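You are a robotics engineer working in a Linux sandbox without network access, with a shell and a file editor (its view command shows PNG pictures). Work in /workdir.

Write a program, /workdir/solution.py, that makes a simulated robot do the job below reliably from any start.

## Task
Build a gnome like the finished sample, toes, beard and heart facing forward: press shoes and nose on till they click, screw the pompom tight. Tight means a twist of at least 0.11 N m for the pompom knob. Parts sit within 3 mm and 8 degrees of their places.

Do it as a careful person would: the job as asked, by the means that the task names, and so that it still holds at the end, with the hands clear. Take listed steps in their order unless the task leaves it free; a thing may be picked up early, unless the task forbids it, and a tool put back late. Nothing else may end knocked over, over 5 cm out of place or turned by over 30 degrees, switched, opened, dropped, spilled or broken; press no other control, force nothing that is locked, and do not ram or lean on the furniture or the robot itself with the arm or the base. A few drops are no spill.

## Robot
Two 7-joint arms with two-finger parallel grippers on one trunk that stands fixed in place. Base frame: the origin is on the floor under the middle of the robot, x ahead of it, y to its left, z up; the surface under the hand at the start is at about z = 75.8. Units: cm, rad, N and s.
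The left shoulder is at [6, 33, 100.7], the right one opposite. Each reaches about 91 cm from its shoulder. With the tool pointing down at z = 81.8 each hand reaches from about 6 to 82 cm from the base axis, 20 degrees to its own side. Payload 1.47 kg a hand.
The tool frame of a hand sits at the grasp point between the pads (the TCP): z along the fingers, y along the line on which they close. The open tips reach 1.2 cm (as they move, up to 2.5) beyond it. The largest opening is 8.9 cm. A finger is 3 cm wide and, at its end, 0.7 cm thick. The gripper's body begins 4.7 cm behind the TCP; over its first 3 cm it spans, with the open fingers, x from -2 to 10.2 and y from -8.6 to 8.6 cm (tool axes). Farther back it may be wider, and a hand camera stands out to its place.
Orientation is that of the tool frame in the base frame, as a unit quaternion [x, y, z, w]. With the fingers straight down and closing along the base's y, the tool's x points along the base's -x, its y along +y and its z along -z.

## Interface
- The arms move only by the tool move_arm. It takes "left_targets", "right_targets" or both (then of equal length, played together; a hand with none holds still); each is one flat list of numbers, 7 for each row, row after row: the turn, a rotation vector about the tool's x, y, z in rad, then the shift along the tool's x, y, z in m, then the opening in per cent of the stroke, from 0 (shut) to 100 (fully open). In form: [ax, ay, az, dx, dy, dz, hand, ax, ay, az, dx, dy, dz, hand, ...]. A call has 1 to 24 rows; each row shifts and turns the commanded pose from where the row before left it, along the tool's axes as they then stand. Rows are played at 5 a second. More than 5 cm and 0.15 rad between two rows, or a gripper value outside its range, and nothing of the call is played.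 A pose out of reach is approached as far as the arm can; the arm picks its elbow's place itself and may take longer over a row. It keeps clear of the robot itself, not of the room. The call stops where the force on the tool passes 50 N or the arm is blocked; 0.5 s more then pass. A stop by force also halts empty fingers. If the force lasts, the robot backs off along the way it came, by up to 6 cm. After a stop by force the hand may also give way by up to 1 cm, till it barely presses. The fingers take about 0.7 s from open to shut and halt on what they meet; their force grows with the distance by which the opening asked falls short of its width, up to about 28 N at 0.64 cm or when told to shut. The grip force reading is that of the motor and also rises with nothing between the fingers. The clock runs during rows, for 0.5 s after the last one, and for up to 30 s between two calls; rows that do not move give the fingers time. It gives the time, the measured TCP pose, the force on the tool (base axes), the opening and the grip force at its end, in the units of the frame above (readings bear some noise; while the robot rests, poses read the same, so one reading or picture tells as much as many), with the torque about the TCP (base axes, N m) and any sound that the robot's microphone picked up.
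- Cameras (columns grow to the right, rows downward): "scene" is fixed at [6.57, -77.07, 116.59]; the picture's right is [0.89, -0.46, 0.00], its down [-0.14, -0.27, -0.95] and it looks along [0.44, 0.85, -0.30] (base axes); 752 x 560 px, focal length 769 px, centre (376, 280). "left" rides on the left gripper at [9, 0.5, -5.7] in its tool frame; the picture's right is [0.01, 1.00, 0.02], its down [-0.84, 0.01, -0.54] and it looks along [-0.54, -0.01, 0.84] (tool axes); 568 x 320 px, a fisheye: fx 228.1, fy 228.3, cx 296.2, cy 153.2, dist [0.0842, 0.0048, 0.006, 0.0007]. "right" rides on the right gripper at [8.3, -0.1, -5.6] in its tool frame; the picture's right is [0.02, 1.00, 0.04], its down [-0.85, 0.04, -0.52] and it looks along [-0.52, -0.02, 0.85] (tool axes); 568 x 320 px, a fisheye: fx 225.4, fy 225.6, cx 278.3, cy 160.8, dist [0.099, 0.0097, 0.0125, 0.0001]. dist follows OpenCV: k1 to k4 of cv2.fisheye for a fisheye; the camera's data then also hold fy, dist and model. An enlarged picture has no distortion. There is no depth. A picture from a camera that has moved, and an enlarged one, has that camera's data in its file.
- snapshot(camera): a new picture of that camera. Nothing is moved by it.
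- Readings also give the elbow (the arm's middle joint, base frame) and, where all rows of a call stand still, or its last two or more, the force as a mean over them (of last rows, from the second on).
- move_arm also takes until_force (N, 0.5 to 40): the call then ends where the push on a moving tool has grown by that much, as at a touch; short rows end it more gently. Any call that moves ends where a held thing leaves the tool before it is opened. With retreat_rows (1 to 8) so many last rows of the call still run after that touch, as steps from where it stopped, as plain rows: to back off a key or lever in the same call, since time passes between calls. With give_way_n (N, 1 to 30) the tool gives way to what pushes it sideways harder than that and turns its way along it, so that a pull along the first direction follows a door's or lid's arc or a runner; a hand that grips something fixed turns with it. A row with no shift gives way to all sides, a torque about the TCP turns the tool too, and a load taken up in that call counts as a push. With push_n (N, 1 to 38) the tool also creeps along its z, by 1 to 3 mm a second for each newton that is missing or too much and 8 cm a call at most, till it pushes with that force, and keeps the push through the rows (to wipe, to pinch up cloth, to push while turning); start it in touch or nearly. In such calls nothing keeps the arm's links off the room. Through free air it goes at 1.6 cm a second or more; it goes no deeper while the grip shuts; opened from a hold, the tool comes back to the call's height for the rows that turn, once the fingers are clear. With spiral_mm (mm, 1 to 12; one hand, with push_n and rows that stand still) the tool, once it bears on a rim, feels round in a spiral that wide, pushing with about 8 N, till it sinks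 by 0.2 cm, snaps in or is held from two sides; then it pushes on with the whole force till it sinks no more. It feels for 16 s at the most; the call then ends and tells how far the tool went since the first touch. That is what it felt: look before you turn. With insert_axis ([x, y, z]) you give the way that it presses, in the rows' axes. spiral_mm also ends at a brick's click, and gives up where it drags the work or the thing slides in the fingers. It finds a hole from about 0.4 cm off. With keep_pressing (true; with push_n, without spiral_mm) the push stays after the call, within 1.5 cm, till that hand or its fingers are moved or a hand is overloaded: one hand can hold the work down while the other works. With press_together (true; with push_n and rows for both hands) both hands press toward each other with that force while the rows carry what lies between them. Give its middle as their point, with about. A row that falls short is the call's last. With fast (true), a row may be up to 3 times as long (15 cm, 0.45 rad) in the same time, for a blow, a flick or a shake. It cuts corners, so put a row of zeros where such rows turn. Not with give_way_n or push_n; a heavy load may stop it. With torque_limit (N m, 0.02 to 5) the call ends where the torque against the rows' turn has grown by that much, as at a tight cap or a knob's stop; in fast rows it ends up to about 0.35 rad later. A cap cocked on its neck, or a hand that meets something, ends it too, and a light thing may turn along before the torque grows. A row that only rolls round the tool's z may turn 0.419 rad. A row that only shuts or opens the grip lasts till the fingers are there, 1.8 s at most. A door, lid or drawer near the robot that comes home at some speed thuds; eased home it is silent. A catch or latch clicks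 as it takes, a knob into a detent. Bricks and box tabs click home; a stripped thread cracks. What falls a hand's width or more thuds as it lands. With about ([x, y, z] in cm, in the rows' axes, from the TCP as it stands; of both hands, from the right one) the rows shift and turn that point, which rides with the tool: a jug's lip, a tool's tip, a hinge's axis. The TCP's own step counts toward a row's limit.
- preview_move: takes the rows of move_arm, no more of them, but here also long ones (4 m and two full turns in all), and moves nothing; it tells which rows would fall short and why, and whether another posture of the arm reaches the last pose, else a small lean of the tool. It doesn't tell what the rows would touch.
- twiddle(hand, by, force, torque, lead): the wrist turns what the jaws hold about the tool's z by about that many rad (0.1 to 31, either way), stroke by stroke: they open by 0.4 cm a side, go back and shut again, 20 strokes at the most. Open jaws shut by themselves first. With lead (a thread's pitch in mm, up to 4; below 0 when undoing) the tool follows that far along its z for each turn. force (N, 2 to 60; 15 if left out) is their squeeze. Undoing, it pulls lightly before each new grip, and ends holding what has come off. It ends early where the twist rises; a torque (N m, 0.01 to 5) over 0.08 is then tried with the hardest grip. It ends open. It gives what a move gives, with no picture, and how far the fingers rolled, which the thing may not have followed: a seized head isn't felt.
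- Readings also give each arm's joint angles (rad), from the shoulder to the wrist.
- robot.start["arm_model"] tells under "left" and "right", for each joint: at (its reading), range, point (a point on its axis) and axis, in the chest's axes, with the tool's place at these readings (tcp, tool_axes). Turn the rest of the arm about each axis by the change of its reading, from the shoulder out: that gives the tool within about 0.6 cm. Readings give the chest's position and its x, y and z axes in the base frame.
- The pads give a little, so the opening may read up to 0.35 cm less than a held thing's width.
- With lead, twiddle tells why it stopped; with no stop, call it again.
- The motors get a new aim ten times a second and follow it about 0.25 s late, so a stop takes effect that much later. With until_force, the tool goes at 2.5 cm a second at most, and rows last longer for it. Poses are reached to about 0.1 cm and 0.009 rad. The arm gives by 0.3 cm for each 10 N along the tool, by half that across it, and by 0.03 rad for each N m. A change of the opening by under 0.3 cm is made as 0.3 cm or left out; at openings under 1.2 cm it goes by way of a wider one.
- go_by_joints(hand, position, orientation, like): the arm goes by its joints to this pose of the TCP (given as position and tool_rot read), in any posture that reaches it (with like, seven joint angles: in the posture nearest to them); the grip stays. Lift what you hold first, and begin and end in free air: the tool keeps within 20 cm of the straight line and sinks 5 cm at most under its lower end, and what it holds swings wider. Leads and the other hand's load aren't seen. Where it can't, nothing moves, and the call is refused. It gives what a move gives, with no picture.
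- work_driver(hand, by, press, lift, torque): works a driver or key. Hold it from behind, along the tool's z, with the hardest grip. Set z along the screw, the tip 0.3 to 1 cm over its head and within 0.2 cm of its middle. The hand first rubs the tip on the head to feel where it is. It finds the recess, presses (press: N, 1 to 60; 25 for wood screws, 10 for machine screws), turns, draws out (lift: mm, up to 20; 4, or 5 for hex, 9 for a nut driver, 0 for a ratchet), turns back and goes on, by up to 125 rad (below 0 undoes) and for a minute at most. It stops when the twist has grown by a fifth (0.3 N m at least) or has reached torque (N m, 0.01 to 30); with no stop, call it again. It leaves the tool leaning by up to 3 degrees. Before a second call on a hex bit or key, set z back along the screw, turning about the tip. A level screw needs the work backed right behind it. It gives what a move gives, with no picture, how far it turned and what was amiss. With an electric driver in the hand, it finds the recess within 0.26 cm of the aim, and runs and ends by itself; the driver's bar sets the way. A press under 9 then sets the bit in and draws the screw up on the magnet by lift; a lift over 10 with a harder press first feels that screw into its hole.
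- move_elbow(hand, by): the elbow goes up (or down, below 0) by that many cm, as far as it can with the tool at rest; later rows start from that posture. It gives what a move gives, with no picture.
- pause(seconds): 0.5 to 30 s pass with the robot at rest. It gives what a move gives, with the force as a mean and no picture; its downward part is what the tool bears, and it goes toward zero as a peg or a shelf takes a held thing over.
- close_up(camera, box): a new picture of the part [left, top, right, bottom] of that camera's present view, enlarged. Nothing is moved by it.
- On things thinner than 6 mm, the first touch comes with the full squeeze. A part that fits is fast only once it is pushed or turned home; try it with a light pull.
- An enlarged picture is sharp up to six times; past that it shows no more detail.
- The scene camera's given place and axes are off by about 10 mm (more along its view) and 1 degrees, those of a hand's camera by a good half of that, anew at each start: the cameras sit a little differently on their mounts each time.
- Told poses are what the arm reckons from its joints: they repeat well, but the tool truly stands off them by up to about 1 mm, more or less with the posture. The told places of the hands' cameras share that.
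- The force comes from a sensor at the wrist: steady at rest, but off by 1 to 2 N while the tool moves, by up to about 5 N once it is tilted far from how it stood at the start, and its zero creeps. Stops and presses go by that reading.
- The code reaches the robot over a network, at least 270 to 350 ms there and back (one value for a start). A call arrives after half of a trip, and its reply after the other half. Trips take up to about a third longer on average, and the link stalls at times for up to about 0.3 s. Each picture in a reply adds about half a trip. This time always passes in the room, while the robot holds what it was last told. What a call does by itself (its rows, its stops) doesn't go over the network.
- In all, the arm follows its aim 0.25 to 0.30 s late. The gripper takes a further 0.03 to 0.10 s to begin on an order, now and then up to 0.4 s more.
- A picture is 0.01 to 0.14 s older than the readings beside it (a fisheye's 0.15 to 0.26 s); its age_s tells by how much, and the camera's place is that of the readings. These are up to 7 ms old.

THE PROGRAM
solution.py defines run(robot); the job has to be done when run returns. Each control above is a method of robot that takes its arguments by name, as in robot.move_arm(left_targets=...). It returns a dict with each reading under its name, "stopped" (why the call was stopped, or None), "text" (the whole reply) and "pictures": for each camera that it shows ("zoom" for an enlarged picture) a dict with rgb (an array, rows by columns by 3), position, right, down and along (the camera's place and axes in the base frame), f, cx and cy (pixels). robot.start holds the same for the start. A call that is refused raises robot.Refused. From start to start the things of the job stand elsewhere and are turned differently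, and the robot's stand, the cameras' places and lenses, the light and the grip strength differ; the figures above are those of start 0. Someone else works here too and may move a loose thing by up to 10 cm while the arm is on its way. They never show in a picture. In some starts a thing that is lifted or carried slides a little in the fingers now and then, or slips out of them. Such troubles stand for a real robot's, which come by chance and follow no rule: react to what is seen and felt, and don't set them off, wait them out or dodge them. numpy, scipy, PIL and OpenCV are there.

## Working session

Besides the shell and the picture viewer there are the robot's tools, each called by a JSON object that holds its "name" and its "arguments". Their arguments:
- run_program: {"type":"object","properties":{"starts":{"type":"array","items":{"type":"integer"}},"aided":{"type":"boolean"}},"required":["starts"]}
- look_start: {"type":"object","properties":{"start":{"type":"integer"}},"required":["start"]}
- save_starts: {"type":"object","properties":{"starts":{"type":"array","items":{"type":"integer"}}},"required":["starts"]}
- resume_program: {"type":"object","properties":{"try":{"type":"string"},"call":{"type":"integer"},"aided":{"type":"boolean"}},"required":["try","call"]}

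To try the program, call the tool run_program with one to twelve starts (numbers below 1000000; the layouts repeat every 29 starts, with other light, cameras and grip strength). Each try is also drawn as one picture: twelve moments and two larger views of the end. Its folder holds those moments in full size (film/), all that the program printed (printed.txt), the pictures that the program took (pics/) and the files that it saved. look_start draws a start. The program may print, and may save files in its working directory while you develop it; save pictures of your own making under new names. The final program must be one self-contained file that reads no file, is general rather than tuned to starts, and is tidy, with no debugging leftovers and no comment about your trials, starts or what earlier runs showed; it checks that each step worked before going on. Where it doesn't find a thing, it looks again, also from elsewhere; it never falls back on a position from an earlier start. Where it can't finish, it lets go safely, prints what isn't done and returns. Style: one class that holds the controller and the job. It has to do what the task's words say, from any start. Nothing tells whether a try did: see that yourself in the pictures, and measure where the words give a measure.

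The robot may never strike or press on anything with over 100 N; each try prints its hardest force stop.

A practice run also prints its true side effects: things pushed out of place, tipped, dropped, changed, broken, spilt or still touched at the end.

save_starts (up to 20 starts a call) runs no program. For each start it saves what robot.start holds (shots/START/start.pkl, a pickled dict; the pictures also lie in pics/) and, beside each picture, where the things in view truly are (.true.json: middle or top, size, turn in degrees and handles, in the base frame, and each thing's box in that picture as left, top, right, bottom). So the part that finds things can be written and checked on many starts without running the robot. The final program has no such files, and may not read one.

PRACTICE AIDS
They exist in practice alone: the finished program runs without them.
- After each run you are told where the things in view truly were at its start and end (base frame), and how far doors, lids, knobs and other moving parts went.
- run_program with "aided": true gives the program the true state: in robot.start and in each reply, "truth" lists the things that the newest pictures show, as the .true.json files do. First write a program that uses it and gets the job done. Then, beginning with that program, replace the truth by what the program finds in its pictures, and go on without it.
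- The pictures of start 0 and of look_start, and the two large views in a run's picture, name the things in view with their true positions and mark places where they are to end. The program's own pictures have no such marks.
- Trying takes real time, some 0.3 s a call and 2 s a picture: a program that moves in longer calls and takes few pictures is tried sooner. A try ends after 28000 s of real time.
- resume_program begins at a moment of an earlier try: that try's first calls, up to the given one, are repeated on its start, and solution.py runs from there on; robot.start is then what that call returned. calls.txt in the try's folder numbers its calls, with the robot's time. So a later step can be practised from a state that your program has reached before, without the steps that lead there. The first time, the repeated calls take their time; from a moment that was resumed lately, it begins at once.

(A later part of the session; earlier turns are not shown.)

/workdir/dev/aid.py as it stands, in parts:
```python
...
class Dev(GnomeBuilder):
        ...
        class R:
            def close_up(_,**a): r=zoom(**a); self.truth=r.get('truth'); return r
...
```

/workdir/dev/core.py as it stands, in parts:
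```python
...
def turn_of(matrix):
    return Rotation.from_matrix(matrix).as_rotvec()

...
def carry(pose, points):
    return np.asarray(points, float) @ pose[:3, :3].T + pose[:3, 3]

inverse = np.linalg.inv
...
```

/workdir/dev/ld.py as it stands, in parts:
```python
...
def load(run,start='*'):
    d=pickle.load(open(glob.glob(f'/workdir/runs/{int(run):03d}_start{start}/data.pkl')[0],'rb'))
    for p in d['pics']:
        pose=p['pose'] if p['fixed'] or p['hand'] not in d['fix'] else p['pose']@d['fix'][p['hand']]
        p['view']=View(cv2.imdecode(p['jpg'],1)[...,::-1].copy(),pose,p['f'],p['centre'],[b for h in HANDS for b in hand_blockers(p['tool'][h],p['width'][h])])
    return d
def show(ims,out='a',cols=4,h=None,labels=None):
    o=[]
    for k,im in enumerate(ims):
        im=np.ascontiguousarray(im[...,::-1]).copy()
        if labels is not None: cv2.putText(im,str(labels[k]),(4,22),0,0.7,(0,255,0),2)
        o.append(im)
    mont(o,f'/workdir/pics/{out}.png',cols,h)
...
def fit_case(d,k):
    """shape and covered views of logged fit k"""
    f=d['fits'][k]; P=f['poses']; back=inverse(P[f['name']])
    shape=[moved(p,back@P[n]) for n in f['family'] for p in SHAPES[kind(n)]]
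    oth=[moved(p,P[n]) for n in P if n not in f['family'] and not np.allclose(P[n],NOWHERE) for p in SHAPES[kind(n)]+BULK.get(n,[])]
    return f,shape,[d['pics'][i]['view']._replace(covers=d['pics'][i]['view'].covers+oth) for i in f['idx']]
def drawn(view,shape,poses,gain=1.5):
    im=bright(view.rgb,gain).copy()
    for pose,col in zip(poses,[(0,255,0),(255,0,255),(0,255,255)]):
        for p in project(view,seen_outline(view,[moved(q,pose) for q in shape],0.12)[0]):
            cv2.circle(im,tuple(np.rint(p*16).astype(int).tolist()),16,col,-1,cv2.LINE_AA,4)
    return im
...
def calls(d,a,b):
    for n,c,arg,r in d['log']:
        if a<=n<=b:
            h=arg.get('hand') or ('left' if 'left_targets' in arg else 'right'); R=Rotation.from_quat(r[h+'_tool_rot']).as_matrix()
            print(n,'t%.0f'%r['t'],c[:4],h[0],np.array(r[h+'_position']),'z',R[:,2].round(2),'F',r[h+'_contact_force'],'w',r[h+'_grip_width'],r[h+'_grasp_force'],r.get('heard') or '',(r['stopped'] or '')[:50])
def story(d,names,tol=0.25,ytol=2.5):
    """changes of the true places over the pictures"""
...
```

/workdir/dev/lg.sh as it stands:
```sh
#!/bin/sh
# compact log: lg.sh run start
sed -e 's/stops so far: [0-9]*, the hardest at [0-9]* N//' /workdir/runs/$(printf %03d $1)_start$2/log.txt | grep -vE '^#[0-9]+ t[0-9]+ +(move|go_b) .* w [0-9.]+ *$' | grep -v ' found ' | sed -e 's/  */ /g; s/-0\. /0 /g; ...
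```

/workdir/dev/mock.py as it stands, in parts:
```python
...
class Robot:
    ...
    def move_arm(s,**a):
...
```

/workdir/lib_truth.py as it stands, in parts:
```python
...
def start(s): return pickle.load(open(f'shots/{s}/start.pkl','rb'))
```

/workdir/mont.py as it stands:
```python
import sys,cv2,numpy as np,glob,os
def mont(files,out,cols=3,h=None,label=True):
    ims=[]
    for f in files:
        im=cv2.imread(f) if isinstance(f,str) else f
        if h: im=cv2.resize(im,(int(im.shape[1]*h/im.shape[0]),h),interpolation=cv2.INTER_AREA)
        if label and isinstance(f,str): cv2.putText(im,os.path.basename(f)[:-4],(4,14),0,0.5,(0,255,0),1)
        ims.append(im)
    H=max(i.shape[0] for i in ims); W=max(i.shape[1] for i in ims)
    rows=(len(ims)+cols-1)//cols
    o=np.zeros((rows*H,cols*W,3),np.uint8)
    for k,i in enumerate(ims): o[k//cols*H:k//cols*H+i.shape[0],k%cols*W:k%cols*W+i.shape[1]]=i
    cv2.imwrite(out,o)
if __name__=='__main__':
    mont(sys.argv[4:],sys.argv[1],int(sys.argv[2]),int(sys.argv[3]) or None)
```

View /workdir/pics/a.png

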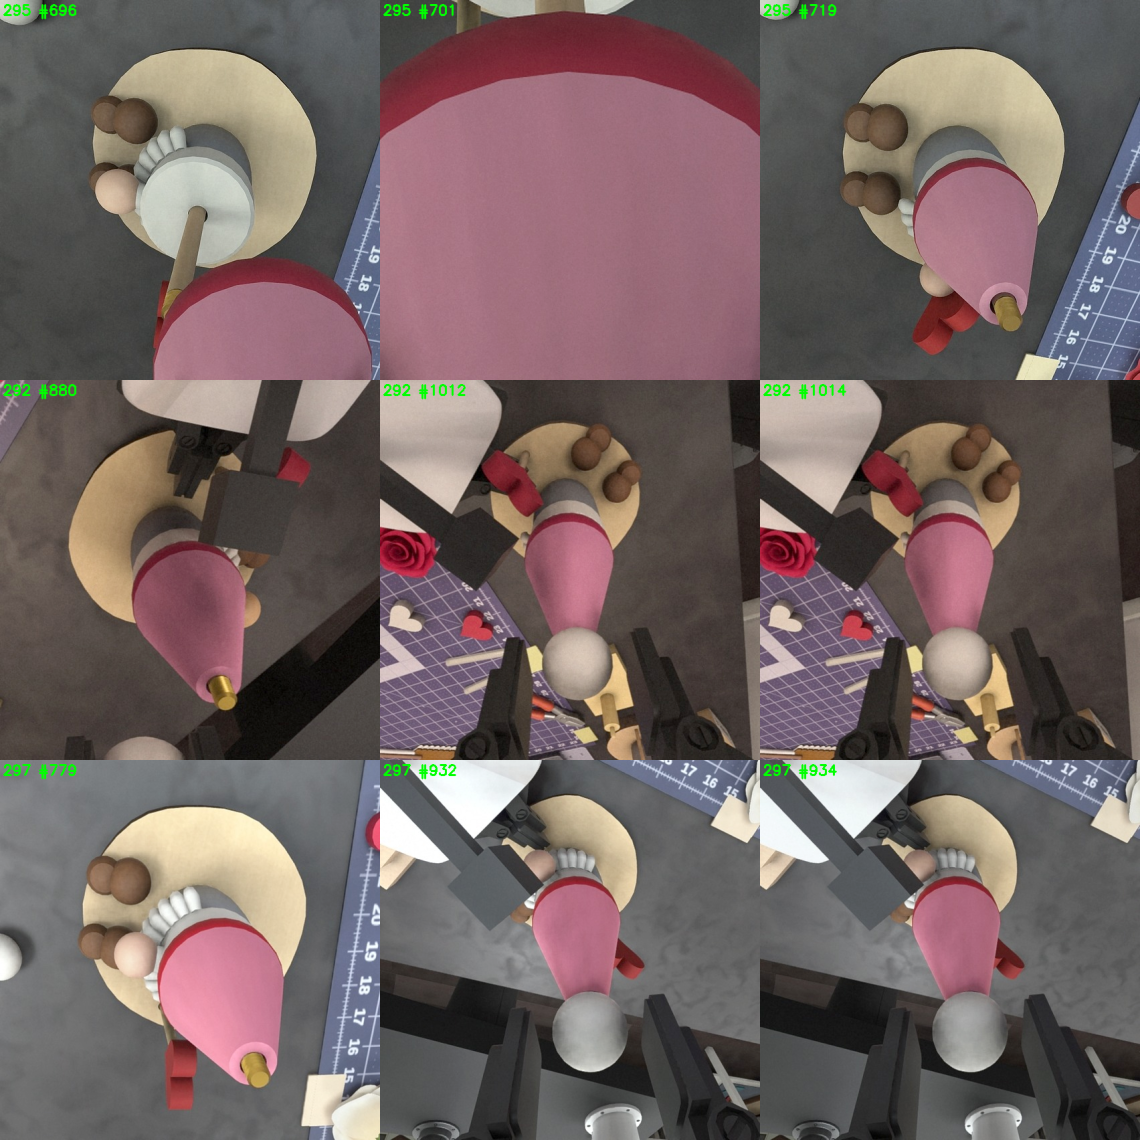

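```bash
cd /workdir/dev; cat mini.py; sed -n '985,992p' ../runs/013_start292/calls.txt | cut -c1-150; cat > x1.py <<'E'
import numpy as np
def tr(robot,cam='scene'):
    r=robot.snapshot(camera=cam); K={'log slice base':'base','gnome body':'body','gnome beard':'beard','gnome hat':'hat','pompom knob':'pom'}
    return ' '.join('%s %.0f'%(K[t['name']],t['yaw'])+(' z%.1f'%t['foot_top_z'][0] if K[t['name']] in('hat','pom') else '') for t in r['truth'] if t['name'] in K and 'yaw' in t)
def run(robot):
    print(tr(robot))
    h='left'
    for k in range(22):
        r=robot.move_arm(left_targets=[0,0,0.2,0,0,0,0]+[0]*14,push_n=3)
        print(k,'%.2f'%r[h+'_position'][2],'Fz',r[h+'_contact_force'][2],'tw',r[h+'_ft_torque'][2],tr(robot))
        if r[h+'_ft_torque'][2]>.25: break
E
cp x1.py ../solution.py
```

```text
import numpy as np
from scipy.spatial.transform import Rotation
np.set_printoptions(suppress=True,linewidth=200,precision=2)
class M:
    def __init__(s,robot,h): s.r=robot; s.h=h; s.st=robot.start
    def go(s,rows,tag='',quiet=False,**o):
        s.st=r=s.r.move_arm(**{s.h+'_targets':[float(v) for row in rows for v in row]},**o)
        if not quiet: s.show(tag)
        return r
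    def show(s,tag):
        r,h=s.st,s.h
        extra=[l[:150] for l in r['text'].split('\n') if l.strip() and not l.startswith(('t:','left_','right_','chest','left joints','right joints'))]
        print(tag,'t%.0f'%r['t'],r[h+'_position'],'q7 %.2f'%r[h+'_joint angles'][6],'F',r[h+'_contact_force'],'T',r[h+'_ft_torque'],'w',r[h+'_grip_width'],*extra)
    def truth(s,*names):
        T=s.r.snapshot(camera='scene').get('truth') or []
        print('   ',[(t['name'][-6:],t['centre'],t['yaw']) for t in T if any(n in t['name'] for n in names)])
985 1567.9 s move_arm
986 1569.3 s move_arm
987 1571.0 s move_arm
988 1574.3 s move_arm
989 1575.4 s move_arm
990 1576.5 s move_arm
991 1577.6 s move_arm
992 1579.1 s move_arm
```

{"name": "resume_program", "arguments": {"try": "013_start292", "call": 987, "aided": true}}

```text
start 292: the program ran to its end; ended at 1609 s after 37 calls; force stops 0; side effects: gnome base is still touched; gnome hat is still touched; gnome bobble is still touched; picture: runs/014_start292/film.png
truly, at the start (base frame, cm): log slice base middle [42.3, -12.8, 86.3], turned -85.0 degrees; gnome body middle [38.8, 5.2, 78.9], turned 128.0 degrees; gnome beard middle [50.9, 11.0, 81.5], turned -97.0 degrees; gnome hat middle [33.6, -27.9, 80.0], turned 123.0 degrees; heart pick middle [45.6, -1.1, 76.2], turned -105.0 degrees; gnome shoe middle [27.4, -34.6, 76.6], turned -170.0 degrees; gnome shoe middle [40.4, 10.8, 76.6], turned -115.0 degrees; gnome nose middle [30.5, -12.7, 76.6], turned 82.0 degrees; pompom knob middle [31.8, -4.9, 76.9], turned -105.0 degrees; loose rose head middle [57.4, -24.2, 77.8], turned -49.0 degrees; finished sample gnome middle [51.7, 26.8, 87.1], turned -86.0 degrees; small wooden heart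 middle [60.0, -11.0, 76.5], turned 84.0 degrees; drying stand middle [50.7, 8.5, 79.7], turned -97.0 degrees; sample sign middle [39.4, 30.2, 77.6], turned -84.0 degrees; loose rose head middle [62.9, -33.7, 77.8], turned -113.0 degrees; small wooden heart middle [66.5, -17.1, 76.5], turned 80.0 degrees
truly, at the end (base frame, cm): log slice base middle [41.1, -18.8, 86.3], turned -84.0 degrees; gnome body middle [41.2, -18.7, 81.1], turned -89.0 degrees; gnome beard middle [41.0, -18.1, 83.5], turned -162.0 degrees; gnome hat middle [41.3, -18.6, 91.4], turned -79.0 degrees; heart pick middle [40.8, -24.6, 82.1], turned -92.0 degrees; gnome shoe middle [35.8, -17.3, 78.8], turned -81.0 degrees; gnome shoe middle [36.2, -21.2, 78.8], turned -81.0 degrees; gnome nose middle [39.9, -14.8, 85.9], turned 18.0 degrees; pompom knob middle [41.2, -18.7, 97.1], turned 23.0 degrees; loose rose head middle [57.4, -24.2, 77.8], turned -49.0 degrees; small wooden heart middle [60.0, -11.0, 76.5], turned 84.0 degrees; loose rose head middle [62.9, -33.7, 77.8], turned -113.0 degrees; small wooden heart middle [66.5, -17.1, 76.5], turned 80.0 degrees; loose rose head middle [61.5, -42.6, 77.8], turned 13.0 degrees; hot glue stick middle [63.0, -6.2, 76.4], turned 72.0 degrees; spare floral wire middle [46.3, -51.1, 75.9]
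truly, parts that move: heat tool switch slides from 0 (shut) to 13 (open) mm: -0 at the start, -0 to -0 on the way, -0 at the end
base -84 body -87 beard -134 hat 102 z87.0 pom -179 z95.8
0 95.81 Fz 2.9 tw 0.04 base -84 body -87 beard -135 hat 90 z87.0 pom 179 z95.8
1 95.82 Fz 3.1 tw 0.07 base -84 body -87 beard -137 hat 79 z87.0 pom 173 z95.8
2 95.83 Fz 3.2 tw 0.06 base -84 body -88 beard -138 hat 67 z87.0 pom 165 z95.8
3 95.81 Fz 3.1 tw 0.06 base -84 body -88 beard -140 hat 56 z87.0 pom 158 z95.8
4 95.82 Fz 2.7 tw 0.08 base -84 body -88 beard -141 hat 45 z87.0 pom 153 z95.8
5 95.82 Fz 2.8 tw 0.05 base -84 body -88 beard -142 hat 33 z87.0 pom 145 z95.8
6 95.82 Fz 2.0 tw 0.05 base -84 body -88 beard -144 hat 22 z87.0 pom 135 z95.8
7 95.82 Fz 1.7 tw 0.06 base -84 body -88 beard -146 hat 10 z87.0 pom 124 z95.8
8 95.83 Fz 3.4 tw 0.06 base -84 body -88 beard -147 hat -1 z87.0 pom 113 z95.8
9 95.83 Fz 3.3 tw 0.06 base -84 body -88 beard -148 hat -13 z87.0 pom 102 z95.8
10 95.83 Fz 3.2 tw 0.05 base -84 body -88 beard -150 hat -24 z87.0 pom 91 z95.8
11 95.83 Fz 3.1 tw 0.05 base -84 body -88 beard -151 hat -35 z87.0 pom 80 z95.8
12 95.84 Fz 1.7 tw 0.06 base -84 body -88 beard -153 hat -46 z87.0 pom 68 z95.8
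13 95.86 Fz 3.4 tw 0.08 base -84 body -88 beard -155 hat -58 z87.0 pom 57 z95.8
14 95.86 Fz 3.6 tw 0.06 base -84 body -89 beard -156 hat -70 z87.0 pom 46 z95.8
15 95.88 Fz 4.4 tw 0.21 base -84 body -89 beard -162 hat -78 z87.0 pom 36 z95.8
16 95.94 Fz 3.9 tw 0.23 base -84 body -89 beard -162 hat -79 z87.0 pom 26 z95.8
17 95.98 Fz 4.2 tw 0.32 base -84 body -89 beard -162 hat -79 z87.0 pom 23 z95.8
```

```bash
cd /workdir/dev; cat > mkreplay.py <<'E'
# replay logged calls a..b of a run, printing the truth after each
exec(open('ld.py').read())
run_,s,a,b=map(int,sys.argv[1:5]); names=sys.argv[5].split(','); cam=sys.argv[6] if len(sys.argv)>6 else 'scene'
d=load(run_,s); L=[(n,c,arg) for n,c,arg,r in d['log'] if a<n<=b]
open('/workdir/solution.py','w').write(f'''import numpy as np
L={L!r}
def run(robot):
    for n,c,a in L:
        r=getattr(robot,c)(**a); h=a.get('hand') or ('left' if 'left_targets' in a else 'right')
        T=robot.snapshot(camera={cam!r})['truth']
        print(n,r[h+'_position'][2],r[h+'_contact_force'],r[h+'_grip_width'],*['%s %s %.0f'%(k,t['centre'],t['yaw']) for t in T for k in {names!r} if t['name'].endswith(k)])
''')
E
OMP_NUM_THREADS=1 python mkreplay.py 13 295 707 718 base,body,beard,hat
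```

```text
(no output)
```

{"name": "resume_program", "arguments": {"try": "013_start295", "call": 707, "aided": true}}

```text
start 295: the program ran to its end; ended at 1136 s after 22 calls; force stops 0; side effects: none; picture: runs/015_start295/film.png
truly, at the start (base frame, cm): log slice base middle [53.3, -4.3, 87.0], turned -84.0 degrees; gnome body middle [43.0, -11.4, 79.5], turned 174.0 degrees; gnome beard middle [54.2, 24.2, 82.2], turned -75.0 degrees; gnome hat middle [52.3, -27.5, 80.7], turned -158.0 degrees; heart pick middle [42.6, 15.1, 76.8], turned 131.0 degrees; gnome shoe middle [58.6, 11.5, 77.3], turned -76.0 degrees; gnome shoe middle [42.7, -29.3, 77.3], turned -14.0 degrees; gnome nose middle [46.6, -39.7, 77.3], turned -179.0 degrees; pompom knob middle [40.7, 1.5, 77.6], turned -161.0 degrees; sample sign middle [39.5, 30.7, 78.2], turned -84.0 degrees; loose rose head middle [70.5, -23.3, 78.4], turned -63.0 degrees; small wooden heart middle [68.2, -2.2, 77.1], turned 55.0 degrees; drying stand middle [54.6, 21.7, 80.3], turned -82.0 degrees; finished sample gnome middle [50.5, 38.3, 87.8], turned -93.0 degrees; loose rose head middle [76.4, -15.0, 78.4], turned -15.0 degrees; hot glue stick middle [71.3, 3.6, 77.1], turned 72.0 degrees
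truly, at the end (base frame, cm): log slice base middle [53.2, -4.3, 87.0], turned -84.0 degrees; gnome body middle [53.2, -4.2, 81.7], turned -44.0 degrees; gnome beard middle [52.8, -4.3, 84.2], turned -84.0 degrees; gnome hat middle [53.2, -4.2, 92.0], turned -46.0 degrees; heart pick middle [53.1, -10.0, 82.8], turned 96.0 degrees; gnome shoe middle [48.3, -6.8, 79.5], turned -84.0 degrees; gnome shoe middle [47.9, -2.8, 79.5], turned -84.0 degrees; gnome nose middle [49.3, -4.7, 86.5], turned -84.0 degrees; pompom knob middle [40.7, 1.4, 77.6], turned -162.0 degrees; small wooden heart middle [68.2, -2.2, 77.1], turned 55.0 degrees; finished sample gnome middle [50.5, 38.3, 87.8], turned -93.0 degrees; hot glue stick middle [71.3, 3.6, 77.1], turned 72.0 degrees; sample sign middle [39.5, 30.7, 78.2], turned -84.0 degrees; hot glue stick middle [68.1, 12.1, 77.1], turned 94.0 degrees; loose rose head middle [70.5, -23.3, 78.4], turned -63.0 degrees; loose rose head middle [76.4, -15.0, 78.4], turned -15.0 degrees
truly, parts that move: heat tool switch slides from 0 (shut) to 13 (open) mm: -0 at the start, -0 to -0 on the way, -0 at the end
708 103.65 [1.4, 0.4, -0.4] 4.21 base [53.2, -4.3, 87.0] -84 body [53.2, -4.2, 81.7] -44 beard [52.8, -4.3, 84.2] -84 hat [53.2, -4.2, 101.5] -46
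709 95.0 [1.6, 0.3, -0.6] 4.21 base [53.2, -4.3, 87.0] -84 body [53.2, -4.2, 81.7] -44 beard [52.8, -4.3, 84.2] -84 hat [53.2, -4.2, 92.8] -46
710 94.79 [1.2, 0.4, -0.4] 4.21 base [53.2, -4.3, 87.0] -84 body [53.2, -4.2, 81.7] -44 beard [52.8, -4.3, 84.2] -84 hat [53.2, -4.2, 92.6] -46
711 94.65 [1.3, 0.5, -0.8] 4.21 base [53.2, -4.3, 87.0] -84 body [53.2, -4.2, 81.7] -44 beard [52.8, -4.3, 84.2] -84 hat [53.2, -4.2, 92.5] -46
712 94.43 [1.2, 0.8, -0.6] 4.21 base [53.2, -4.3, 87.0] -84 body [53.2, -4.2, 81.7] -44 beard [52.8, -4.3, 84.2] -84 hat [53.2, -4.2, 92.2] -46
713 94.27 [1.1, 0.5, 0.1] 4.21 base [53.2, -4.3, 87.0] -84 body [53.2, -4.2, 81.7] -44 beard [52.8, -4.3, 84.2] -84 hat [53.2, -4.2, 92.1] -46
714 94.26 [0.4, -0.2, 2.9] 4.21 base [53.2, -4.3, 87.0] -84 body [53.2, -4.2, 81.7] -44 beard [52.8, -4.3, 84.2] -84 hat [53.2, -4.2, 92.0] -46
715 94.26 [0.8, 0.1, 2.4] 4.21 base [53.2, -4.3, 87.0] -84 body [53.2, -4.2, 81.7] -44 beard [52.8, -4.3, 84.2] -84 hat [53.2, -4.2, 92.0] -46
716 94.2 [0.9, 0.5, -0.2] 4.97 base [53.2, -4.3, 87.0] -84 body [53.2, -4.2, 81.7] -44 beard [52.8, -4.3, 84.2] -84 hat [53.2, -4.2, 92.0] -46
717 106.42 [1.2, 0.3, -0.3] 4.97 base [53.2, -4.3, 87.0] -84 body [53.2, -4.2, 81.7] -44 beard [52.8, -4.3, 84.2] -84 hat [53.2, -4.2, 92.0] -46
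718 106.41 [1.2, 0.5, -0.2] 4.97 base [53.2, -4.3, 87.0] -84 body [53.2, -4.2, 81.7] -44 beard [52.8, -4.3, 84.2] -84 hat [53.2, -4.2, 92.0] -46
```

```bash
cd /workdir/dev; for s in 292 294 296 302; do echo "--- $s"; ./lg.sh 13 $s | awk '/== heart/,/== hat/' | grep -E 'heart|grip|feed|!!|move|--' | grep -v tour | awk '{print} /!!/{n++} n>=1{exit}' | sed -e 's/ t[0-9]* / /; s/ len [0-9]*//' | cut -c1-125 | head -22; done
```

```text
--- 292
#655 == heart
#665 fit69 heart None [51.21 -2.62 76.32] -11.6 d [-0.45 0.01 0.16] [0.2 0.1 0] sup 0.98 err [-0.1 0 0.1] -177
#669 grip l [43.79 -0.6 78.34] F [0.2, -0.9, -0.2] tw -0.08 w 0.59 G 26.9 tilt -55
#670 fit70 heart left [51.23 -2.58 76.32] -102.0 d [0 0.04 -0.01] [0.2 0 -0.9] sup 0.78 err [-0.1 0.1 0.1] 93
#671 move l [43.74 -0.63 85.29] F [0.0, -0.5, -0.4] tw -0.07 w 0.0 heard: thud stopped in row 6 (left hand): the held thing l
#671 !! the heart slipped out
--- 294
#465 == heart
#474 fit50 heart None [39.64 14.69 77.18] 44.8 d [0.03 0.02 -0.04] [0 0 0.] sup 0.99 err [0 -0.1 0] 150
#479 grip r [37.82 7.94 79.43] F [-0.5, 0.0, 0.8] tw 0.07 w 0.6 G 26.8 tilt -35
#480 fit51 heart right [39.57 14.69 77.15] -2.3 d [-0.03 0.07 0.02] [0.4 0.3 -1.3] sup 0.79 err [0 -0.1 0] 102
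#481 move r [37.78 7.93 86.4] F [-0.4, 0.1, -0.1] tw 0.07 w 0.0 heard: thud stopped in row 6 (right hand): the held thing lef
#481 !! the heart slipped out
--- 296
#475 == heart
#485 fit57 heart None [53.11 -9.3 77.18] -18.8 d [-0.05 -0.01 -0.04] [-0.1 0 0] sup 0.97 err [0 0 -0.] -168
#492 grip r [47.25 -5.78 79.46] F [-1.4, 0.1, 1.8] tw -0.01 w 0.6 G 24.0 tilt -35
#493 fit58 heart right [53.07 -9.39 77.18] 58.7 d [0.01 -0.1 -0.01] [-0.3 -0.1 1.7] sup 0.80 err [0 -0.1 0] -89
#494 move r [47.2 -5.72 86.24] F [-0.9, 0.3, -1.6] tw -0.01 w 0.0 heard: thud stopped in row 6 (right hand): the held thing l
#494 !! the heart slipped out
--- 302
#629 == heart
#639 fit72 heart None [44.08 20.82 76.29] -83.6 d [0.11 -0.02 -0.21] [0.2 0 0] sup 1.00 err [-0.1 0 0.2] 11
#645 grip r [43.49 13.94 78.55] F [0.9, 0.8, -0.2] tw 0.01 w 0.59 G 26.7 tilt -35
#646 fit73 heart right [43.93 20.83 76.3] -6.5 d [0.01 0.16 -0.01] [0.5 -0.1 -3.1] sup 0.85 err [-0.1 0 0.2] 87
#655 fit75 heart right [55.54 1.47 82.16] -169.1 d [0.3 -0.08 0] [-0.4 -2. 2.1] sup 0.85 err [-0.1 0 0.1] 179
#659 fit76 heart right [55.77 1.49 78.58] -173.2 d [0.15 0.09 0.03] [0.6 -1.2 -1.2] sup 0.89 err [-0.2 0.1 0.1] 178
#665 feed 0.22:0 0.24:3 h 1.62
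#667 fit78 heart right [55.83 1.69 78.43] -170.9 d [0.13 -0.08 0] [-0.6 -0.8 1.1] sup 0.85 err [-0.3 0 0.1] 179
#671 feed 0.09:-0 0.24:2 0.25:5 h 1.60
#673 fit79 heart right [56.07 1.51 78.35] -170.3 d [0 -0.07 0.05] [-0.3 0.4 1.6] sup 0.85 err [-0.2 0 0.1] -178
#676 feed 0.18:0 0.19:3 h 1.66
#678 fit80 heart right [56. 1.62 78.43] -171.2 d [0.03 0.02 -0.02] [0.3 -0.1 0.6] sup 0.76 err [-0.3 0.1 0.1] -178
#684 feed 0.23:1 0.24:4 h 1.67
#686 fit81 heart right [55.87 1.46 78.43] -172.2 d [0.01 -0.01 -0.02] [-0.2 0 -0.1] sup 0.76 err [-0.3 0.1 0.1] -178
#691 feed 0.23:0 0.24:3 h 1.62
#693 fit82 heart right [56.17 1.6 78.44] -172.3 d [-0.05 0.01 0.03] [0 1. -0.3] sup 0.86 err [-0.4 0 0.1] -178
#696 feed 0.14:0 0.21:3 h 1.65
#698 fit83 heart right [55.75 1.63 78.52] -171.9 d [0 0.01 -0.01] [0.1 0 -0.2] sup 0.86 err [-0.4 0 0.2] -178
#703 feed 0.23:0 0.25:3 h 1.64
#705 fit84 heart right [56.09 1.29 78.43] -172.4 d [0.01 0.01 -0.01] [0.1 -0.1 -0.3] sup 0.86 err [-0.4 0 0.1] -178
#711 feed 0.24:-0 0.27:3 h 1.64
#713 fit85 heart right [56.04 1.75 78.5] -172.6 d [0.03 0.03 0] [0.1 -0.3 -0.9] sup 0.86 err [-0.4 0 0.2] -180
```

```bash
cd /workdir/dev; cat > t_s.py <<'E'
exec(open('ld.py').read())
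for s in [292,294,295,296,297,298,299,300,301,302]:
    d=load(13,s); o=''
    for k,f in enumerate(d['fits']):
        p=d['pics'][f['idx'][0]]; tool=p['tool'][p['hand']]
        if f['spread'][6]==0.03: o+=' |'+f['name'][:3]
        if f['spread'][6]==0.002:
            pt=f['about'][:3,3]; D=f['fit'][0]@inverse(f['before']); sh=carry(D,pt)-pt; a=np.degrees(np.linalg.norm(turn_of(D[:3,:3])))
            if np.linalg.norm(sh)>.13 or a>3: o+=' %s %s %.0f°'%(p['tag'],sh.round(1),a)
    print(s,o.replace('  ',' '))
d=load(13,292); story(d,['heart']);
for s in (294,296,302): 
    print(s); d=load(13,s); story(d,['heart'],2,30)
d=load(13,297); story(d,['hat'],2,30)
E
OMP_NUM_THREADS=1 python t_s.py
```

```text
292  |sho |sho |sho |sho |bod #462 [-0. -0.1 -0.4] 2° |bea |nos #579 [-0.1 -0. -0.2] 1° |bea |hea |hea |hat #822 [ 0.1 -0.1 -0. ] 2° |pom
294  |sho |sho |bod |bea |nos |bea |hea |hea #575 [ 0.1 -0.  0.2] 5° |hea #847 [ 0.4 -0.1 -0.6] 4° #859 [-0.1 0. -0. ] 4°
295  |sho #105 [0.1 0. 0. ] 1° #117 [-0.1 -0. -0. ] 8° |sho |bod |bea |nos #332 [-0.1 0.1 -0.1] 2° |bea |hea |hea |hat #698 [ 0.1 -0.1 -0. ] 2° |pom
296  |sho #171 [ 0.1 0. -0. ] 8° |sho #224 [ 0.1 0. -0.2] 6° |bod #293 [ 0. -0.1 -0. ] 1° |bea |nos #395 [-0.1 0. -0.1] 0° |bea #442 [ 0.3 -0.  0.1] 2° #451 [-0.2 -0. -0. ] 1° |hea |hea #590 [ 0.  0. -0.1] 1° |hat #651 [0. 0. 0.1] 1° |pom
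297  |sho #101 [ 0. -0. -0.1] 7° |sho |bod |bea |nos |bea |hea #418 [-0.1 0.  0.1] 2° |hea |hea |hat |hat #757 [ 0.  0.1 -0.4] 2° |pom #816 [-0. -0.  0.4] 0°
298  |sho #107 [ 0.1 -0. -0.1] 4° |sho #162 [ 0. -0. 0.] 6° |bod #225 [ 0. -0. -0.4] 3° #227 [ 0. -0. -0.3] 4° #229 [ 0. -0. -0.3] 3° #231 [-0.  0. -0.2] 4° #233 [-0.  0. -0.2] 4°
299  |sho |sho #168 [-0.1 -0. -0.1] 4° |bod |bea |nos |bea |hea |hat |pom
300  |sho |sho #142 [ 0. -0.1 -0.1] 1° |sho |sho |sho
301  |sho |sho |bod #249 [-0.  0.1 0. ] 5° |bod
302  |sho |sho |sho |bod |bea |nos #545 [-0.2 -0. -0. ] 0° |bea #591 [-0.3 -0.1 0. ] 2° #604 [ 0.3 0. -0. ] 1° |hea |hea
#10  heart[45.6, -1.1, 76.2] -105
#680  heart[46.8, -1.9, 76.2] -108
#764  heart[40.7, -24.5, 88.2] -88
#766  heart[41.0, -27.4, 88.2] -88
#768  heart[40.7, -24.5, 88.2] -89
#771  heart[40.6, -24.4, 84.6] -89
#779  heart[40.7, -24.4, 83.2] -90
#793  heart[40.8, -24.3, 82.1] -91
#880  heart[40.7, -24.6, 82.1] -92
#1012  heart[41.7, -24.5, 82.1] -82
294
#10  heart[38.1, 9.0, 77.2] -15
#571  heart[37.1, -33.3, 89.2] -96
#573  heart[36.8, -36.3, 89.2] -96
#575  heart[37.1, -33.3, 89.2] -96
#578  heart[37.0, -33.2, 85.4] -99
#679  heart[49.7, -9.9, 84.2] -90
#699  heart[50.7, -9.8, 77.2] -90
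#779  heart[37.2, -33.3, 89.2] -99
#781  heart[36.7, -36.2, 89.2] -99
#783  heart[37.2, -33.2, 89.2] -99
#786  heart[37.2, -33.3, 85.5] -97
#875  heart[42.2, -34.1, 85.1] -87
#877  heart[41.8, -37.1, 85.1] -87
#885  heart[1.9, -34.8, 1.2] 130
296
#10  heart[48.0, -6.2, 77.2] -121
#504  heart[48.7, -8.9, 77.2] -120
#586  heart[45.2, -25.5, 89.1] -78
#588  heart[45.8, -28.4, 89.1] -78
#590  heart[45.2, -25.5, 89.1] -78
#593  heart[45.2, -25.5, 85.6] -78
#618  heart[45.3, -25.4, 83.1] -79
302
#10  heart[43.7, 14.9, 76.1] -5
#651  heart[55.9, 1.4, 88.0] 102
#653  heart[55.3, 4.4, 88.0] 102
#655  heart[55.9, 1.5, 88.0] 102
#658  heart[56.1, 1.5, 84.4] 99
#762  heart[55.0, -28.5, 82.8] 180
#784  heart[55.1, -29.6, 76.1] 179
#10  hat[56.8, -22.9, 81.0] 172
#753  hat[48.6, 3.1, 104.0] -106
#755  hat[54.5, 4.4, 104.0] -106
#757  hat[51.6, 3.8, 103.9] -106
#779  hat[51.6, 3.8, 92.4] -112
#932  hat[51.7, 3.7, 92.4] 6
```

```bash
cd /workdir/dev; cat > t_s.py <<'E'
exec(open('ld.py').read())
d=load(13,297); n=[n for n,c,a,r in d['log'] if r['stopped'] and 'left the' in r['stopped']][0]; calls(d,n-3,n+2)
d=load(13,294); calls(d,478,482); print(d['log'][[l[0] for l in d['log']].index(481)][2])
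E
OMP_NUM_THREADS=1 python t_s.py | cut -c1-220; cat > ../solution.py <<'E'
import numpy as np
from scipy.spatial.transform import Rotation
def run(robot):
    h='right'; R=Rotation.from_quat(robot.start[h+'_tool_rot']).as_matrix()
    for k in range(14):
        r=robot.move_arm(right_targets=[0,0,0,*map(float,R[2]*0.006),0])
        T=robot.close_up(camera=h,box=[200,80,360,240])['truth']
        print(k,r['t'],r[h+'_position'][2],r[h+'_grip_width'],r[h+'_grasp_force'],r.get('heard'),(r['stopped'] or '')[:20],[(t['centre'],t['foot_top_z']) for t in T if t['name']=='heart pick'])
        if r[h+'_grip_width']<.2: break
E
```

```text
661 t1042 move r [ 56.92 -22.89  83.25] z [ 0.  0. -1.] F [-0.1, 0.5, -0.6] w 6.01 0.0  
662 t1044 move r [ 56.92 -22.88  83.25] z [ 0.  0. -1.] F [0.0, 0.5, -0.7] w 4.15 27.7  
664 t1046 move r [ 56.82 -22.93  90.25] z [ 0.  0. -1.] F [-0.1, 0.8, -0.4] w 1.21 3.1  stopped in row 6 (right hand): the held thing left
665 t1048 move l [ 30.01  44.02 112.67] z [ 0.  0. -1.] F [0.1, 0.5, -0.1] w 8.83 0.0  
666 t1048 move r [ 56.85 -22.92  90.25] z [ 0.  0. -1.] F [0.0, 0.6, -0.7] w 0.0 22.9  
478 t763 move r [37.82  8.05 79.46] z [ 0.15  0.55 -0.82] F [-0.1, 0.2, 1.3] w 2.4 0.1  
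479 t765 move r [37.82  7.94 79.43] z [ 0.15  0.55 -0.82] F [-0.5, 0.0, 0.8] w 0.6 26.8  
481 t768 move r [37.78  7.93 86.4 ] z [ 0.15  0.55 -0.82] F [-0.4, 0.1, -0.1] w 0.0 22.8 thud stopped in row 6 (right hand): the held thing left
482 t769 move l [ 29.96  44.01 112.54] z [ 0. -0. -1.] F [-0.3, 0.3, 0.3] w 6.4 0.1  
{'right_targets': [0.0, 0.0, 0.0, 0.006691210407371159, -3.6508283952666853e-07, -0.009557134207601854, 0.0, 0.0, 0.0, 0.0, 0.006691210407371159, -3.6508283952666853e-07, -0.009557134207601854, 0.0, 0.0, 0.0, 0.0, 0.0066
```

{"name": "resume_program", "arguments": {"try": "013_start294", "call": 480, "aided": true}}

```text
start 294: the program ran to its end; ended at 779 s after 16 calls; force stops 0; side effects: none; picture: runs/016_start294/film.png
truly, at the start (base frame, cm): log slice base middle [38.9, -27.7, 87.3], turned -99.0 degrees; gnome body middle [43.2, -3.8, 79.9], turned -66.0 degrees; gnome beard middle [49.5, 14.5, 82.5], turned -84.0 degrees; gnome hat middle [51.6, -21.9, 81.0], turned 147.0 degrees; heart pick middle [38.1, 9.0, 77.2], turned -15.0 degrees; gnome shoe middle [50.5, -12.2, 77.6], turned -65.0 degrees; gnome shoe middle [34.6, -5.0, 77.6], turned 24.0 degrees; gnome nose middle [42.9, -10.4, 77.6], turned -51.0 degrees; pompom knob middle [35.1, -13.0, 78.0], turned -102.0 degrees; drying stand middle [49.8, 12.0, 80.7], turned -84.0 degrees; loose rose head middle [64.9, -24.8, 78.8], turned -111.0 degrees; finished sample gnome middle [51.6, 33.8, 88.1], turned -85.0 degrees; loose rose head middle [61.7, -16.7, 78.8], turned -23.0 degrees; spare floral wire middle [62.8, -45.7, 77.0]; sample sign middle [37.6, 37.2, 78.6], turned -127.0 degrees; loose rose head middle [68.7, -38.1, 78.8], turned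 -141.0 degrees
truly, at the end (base frame, cm): log slice base middle [38.9, -27.9, 87.3], turned -98.0 degrees; gnome body middle [39.1, -27.8, 82.1], turned -176.0 degrees; gnome beard middle [38.5, -27.7, 84.5], turned -98.0 degrees; gnome hat middle [51.6, -21.9, 81.0], turned 147.0 degrees; heart pick middle [38.6, 9.8, 77.2], turned -19.0 degrees; gnome shoe middle [33.5, -29.1, 79.8], turned -98.0 degrees; gnome shoe middle [34.1, -25.1, 79.8], turned -97.0 degrees; gnome nose middle [35.0, -27.2, 86.9], turned -98.0 degrees; pompom knob middle [35.1, -13.0, 78.0], turned -102.0 degrees; drying stand middle [49.8, 12.0, 80.7], turned -84.0 degrees; finished sample gnome middle [51.6, 33.8, 88.1], turned -85.0 degrees; small wooden heart middle [64.6, -4.0, 77.5], turned 72.0 degrees; sample sign middle [37.6, 37.2, 78.6], turned -127.0 degrees; pliers middle [68.9, 16.5, 77.7], turned 144.0 degrees; hot glue stick middle [71.1, 2.4, 77.4], turned 118.0 degrees; loose rose head middle [61.7, -16.7, 78.8], turned -23.0 degrees
truly, parts that move: heat tool switch slides from 0 (shut) to 13 (open) mm: 0 at the start, 0 to 0 on the way, 0 at the end
0 766.4 79.95 0.6 26.9 None  [([38.1, 9.0, 77.7], [77.1, 78.3])]
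1 768.1 80.65 0.6 26.5 None  [([38.1, 9.0, 78.4], [77.8, 79.0])]
2 769.9 81.17 0.6 26.7 None  [([38.1, 9.0, 78.9], [78.3, 79.5])]
3 771.5 81.75 0.6 26.5 None  [([38.1, 9.0, 79.6], [78.9, 80.2])]
4 773.2 82.4 0.6 26.8 None  [([38.1, 9.0, 80.2], [79.5, 80.8])]
5 774.9 82.94 0.6 27.1 None  [([38.1, 9.0, 80.7], [80.1, 81.3])]
6 776.6 83.61 0.6 26.8 None  [([38.1, 9.0, 81.3], [80.7, 82.0])]
7 778.3 84.12 0.0 22.4 None  [([38.6, 9.8, 77.2], [76.6, 77.8])]
```

```bash
cd /workdir/dev; grep -h -B3 'left the' ../runs/011_*/log.txt | sed -e 's/  */ /g' | cut -c1-150; echo; ./lg.sh 13 298 | awk '/== body/,0' | cut -c1-130 | head -12; ./lg.sh 13 295 | awk '/== heart/,/== hat/' | grep -E 'heart|grip|feed|!!|move|--' | grep -v tour | sed -e 's/ t[0-9]* / /; s/ len [0-9]*//' | cut -c1-125 | head -24
```

```text
#90 t177 !! stopped in row 1 (right hand): the force on the tool passed its limit at 50 N (the readings are from after the stop); the commanded pose i
#91 t179 move r [30.95 23.82 86.37] F [0.1, 0.0, 0.7] tw -0.01 w 2.28 stops so far: 1, the hardest at 50 N
#92 t181 go_b r [48.16 -0.1 98.24] F [0.1, -0.2, 0.6] tw 0.00 w 2.28 stops so far: 1, the hardest at 50 N
#93 t182 go_b r [ 49.23 -20.81 105.37] F [0.2, -3.1, 2.1] tw 0.01 w 0.0 heard: thud stops so far: 1, the hardest at 50 N stopped (right hand): the hel
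#93 t182 !! clear stopped (right hand): the held thing left the tool; the commanded pose is now the measured one
--
#139 t234 == shoe2
#147 t246 fit8 shoe2 None [ 40.42 -27.37 75.28] 124.6 d [ 0.02 -0. 0.02] [ 0. -0. -0.2] sup 0.99 len 27 err [-0. -0. 0.] -0
#152 t253 fit9 shoe2 right [ 40.44 -27.36 75.3 ] 124.9 d [-0. -0.01 0.02] [ 0. -0.2 0.2] sup 0.79 len 7 err [-0. 0.1 0. ] -0
#154 t258 go_b r [ 48.18 -10.16 86.6 ] F [1.3, 0.6, 0.2] tw 0.01 w 0.0 stopped (right hand): the held thing left the tool; the commanded pose is now t

#197 t332 == body
#205 t344 fit18 body None [59.19 -25.75 75.04] 135.0 d [-0.14 -0.11 -0.11] [0 -0.1 0] sup 0.92 len 52 err [0 -0.1 -0.1]
#209 t352 grip r [59.99 -26.57 79.8] F [0.5, -0.4, 0.2] tw 0.02 w 5.54 G 28.1 tilt 42
#210 t352 fit19 body right [59.18 -25.77 75.07] 138.0 d [-0.01 0.02 0.03] [0 0 3.] sup 0.85 len 13 err [0 -0.1 0]
#220 t366 fit20 base None [66.33 -5.28 74.74] 152.6 d [-1.73 -0.56 -0.38] [0 -0.2 -0.4] sup 0.32 len 12 err [3.5 -0.7 -1.1] -0
#220 t366 !! the base is not where it was
#220 t366 -- set down body
#225 t374 fit21 body right [60.14 -27.16 82.78] 134.4 d [-0.23 0.06 -0.45] [1. 3.1 -0.8] sup 0.30 len 5 err [0.1 -0.1 2.2]
#225 t374 !! clear the body is not in the hand as it should be
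#225 t374 -- set down body
#227 t378 fit22 body right [60.11 -27.1 82.87] 135.7 d [-0.24 -0.05 -0.26] [-0.8 3.5 0.5] sup 0.29 len 4 err [0 -0.1 2.3]
#227 t378 !! clear the body is not in the hand as it should be
#409 == heart
#417 fit47 heart None [38.14 11.2 76.87] -137.6 d [0.03 0.03 -0.1] [0 0 0.] sup 1.00 err [0 0 0.1] -179
#423 !! missed the heart
#492 fit51 heart None [37.32 12. 76.86] -146.9 d [-0.01 -1.14 -0.1] [-7.6 0 0] sup 0.02 err [-2. 7.5 0.1] 158
#492 == heart
#500 fit53 heart None [40.91 2.97 76.78] -106.7 d [-0.04 0.04 -0.07] [0.2 0 0] sup 1.00 err [0 0.1 0] -162
#507 grip l [45.01 8.61 79.06] F [-1.2, -0.1, 4.9] tw -0.01 w 0.59 G 27.1 tilt -35
#508 fit54 heart left [41.09 2.85 76.77] 145.8 d [-0.01 0.21 0] [0.3 0.1 -7.6] sup 1.00 err [0 0.1 0] 91
#519 fit56 heart left [52.89 -9.85 82.82] -173.3 d [0.02 -0.04 0.02] [-0.3 0 0.2] sup 0.99 err [0 0 -0.] 173
#523 fit57 heart left [52.88 -9.9 79.24] -173.6 d [0.1 0 0] [-0.1 -0.7 -0.2] sup 0.99 err [-0.1 0 0] 172
#527 feed 0.18:0 0.27:2 0.28:5 h 1.55
#529 fit59 heart left [52.86 -9.95 78.91] -173.4 d [-0.02 0.01 0.02] [0.1 0.3 -0.3] sup 1.00 err [-0.1 0 0] 172
#534 feed 0.22:0 0.30:2 0.31:5 h 1.56
#536 fit60 heart left [52.92 -9.98 78.9] -174.0 d [-0.05 0.03 0.01] [0.2 0.4 -0.6] sup 1.00 err [-0.1 0 0] 171
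#540 feed 0.26:0 0.29:3 h 1.56
#542 fit61 heart left [52.74 -9.7 79.1] -173.4 d [0.01 -0.03 -0.01] [-0.2 0 -0.1] sup 0.99 err [0 0 -0.1] 171
#548 feed 0.21:-0 0.38:0 0.62:-0 0.80:-0 1.02:0 h 0.83
#549 fit62 heart left [52.8 -9.94 77.67] -173.7 d [0 -0.02 0] [-0.2 0.1 -0.3] sup 0.96 err [-0.1 0 -0.1] 170
#559 feed 0.21:-0 0.32:0 0.53:0 0.72:-0 0.83:0 0.88:3 0.92:6 0.92:7 0.90:10 h -0.03
#567 fit64 heart base [52.92 -9.9 76.9] -164.3 d [0 0 0.05] [-1.8 0.1 8.6] sup 0.90 err [0.1 0 0.1] 179
#567 !! the heart does not sit right
#638 fit68 heart base [52.92 -9.9 76.88] -162.8 d [-0.03 0.04 0.03] [-0.1 0.3 2.4] sup 0.96 err [0 0 0.] -180
#638 == heart
#649 fit70 heart base [52.85 -9.91 76.92] -163.7 d [0.07 -0.01 0.05] [-0.2 0 -0.9] sup 0.87 err [-0.1 0 0.1] 179
```

```bash
cd /workdir/dev; cat > t_s.py <<'E'
exec(open('ld.py').read())
ims=[];lab=[]
for s,ks in ((302,(73,75,76)),(294,(51,57,58)),(295,(54,56,57))):
    d=load(13,s)
    for k in ks:
        f,shape,views=fit_case(d,k)
        for v,i in zip(views,f['idx']): ims.append(drawn(v,shape,[f['fit'][0]],1.2)); lab.append(f"{s} f{k} {f['name']}")
show(ims[:12],cols=4,h=400,labels=lab)
E
OMP_NUM_THREADS=1 python t_s.py
```

```text
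(no output)
```

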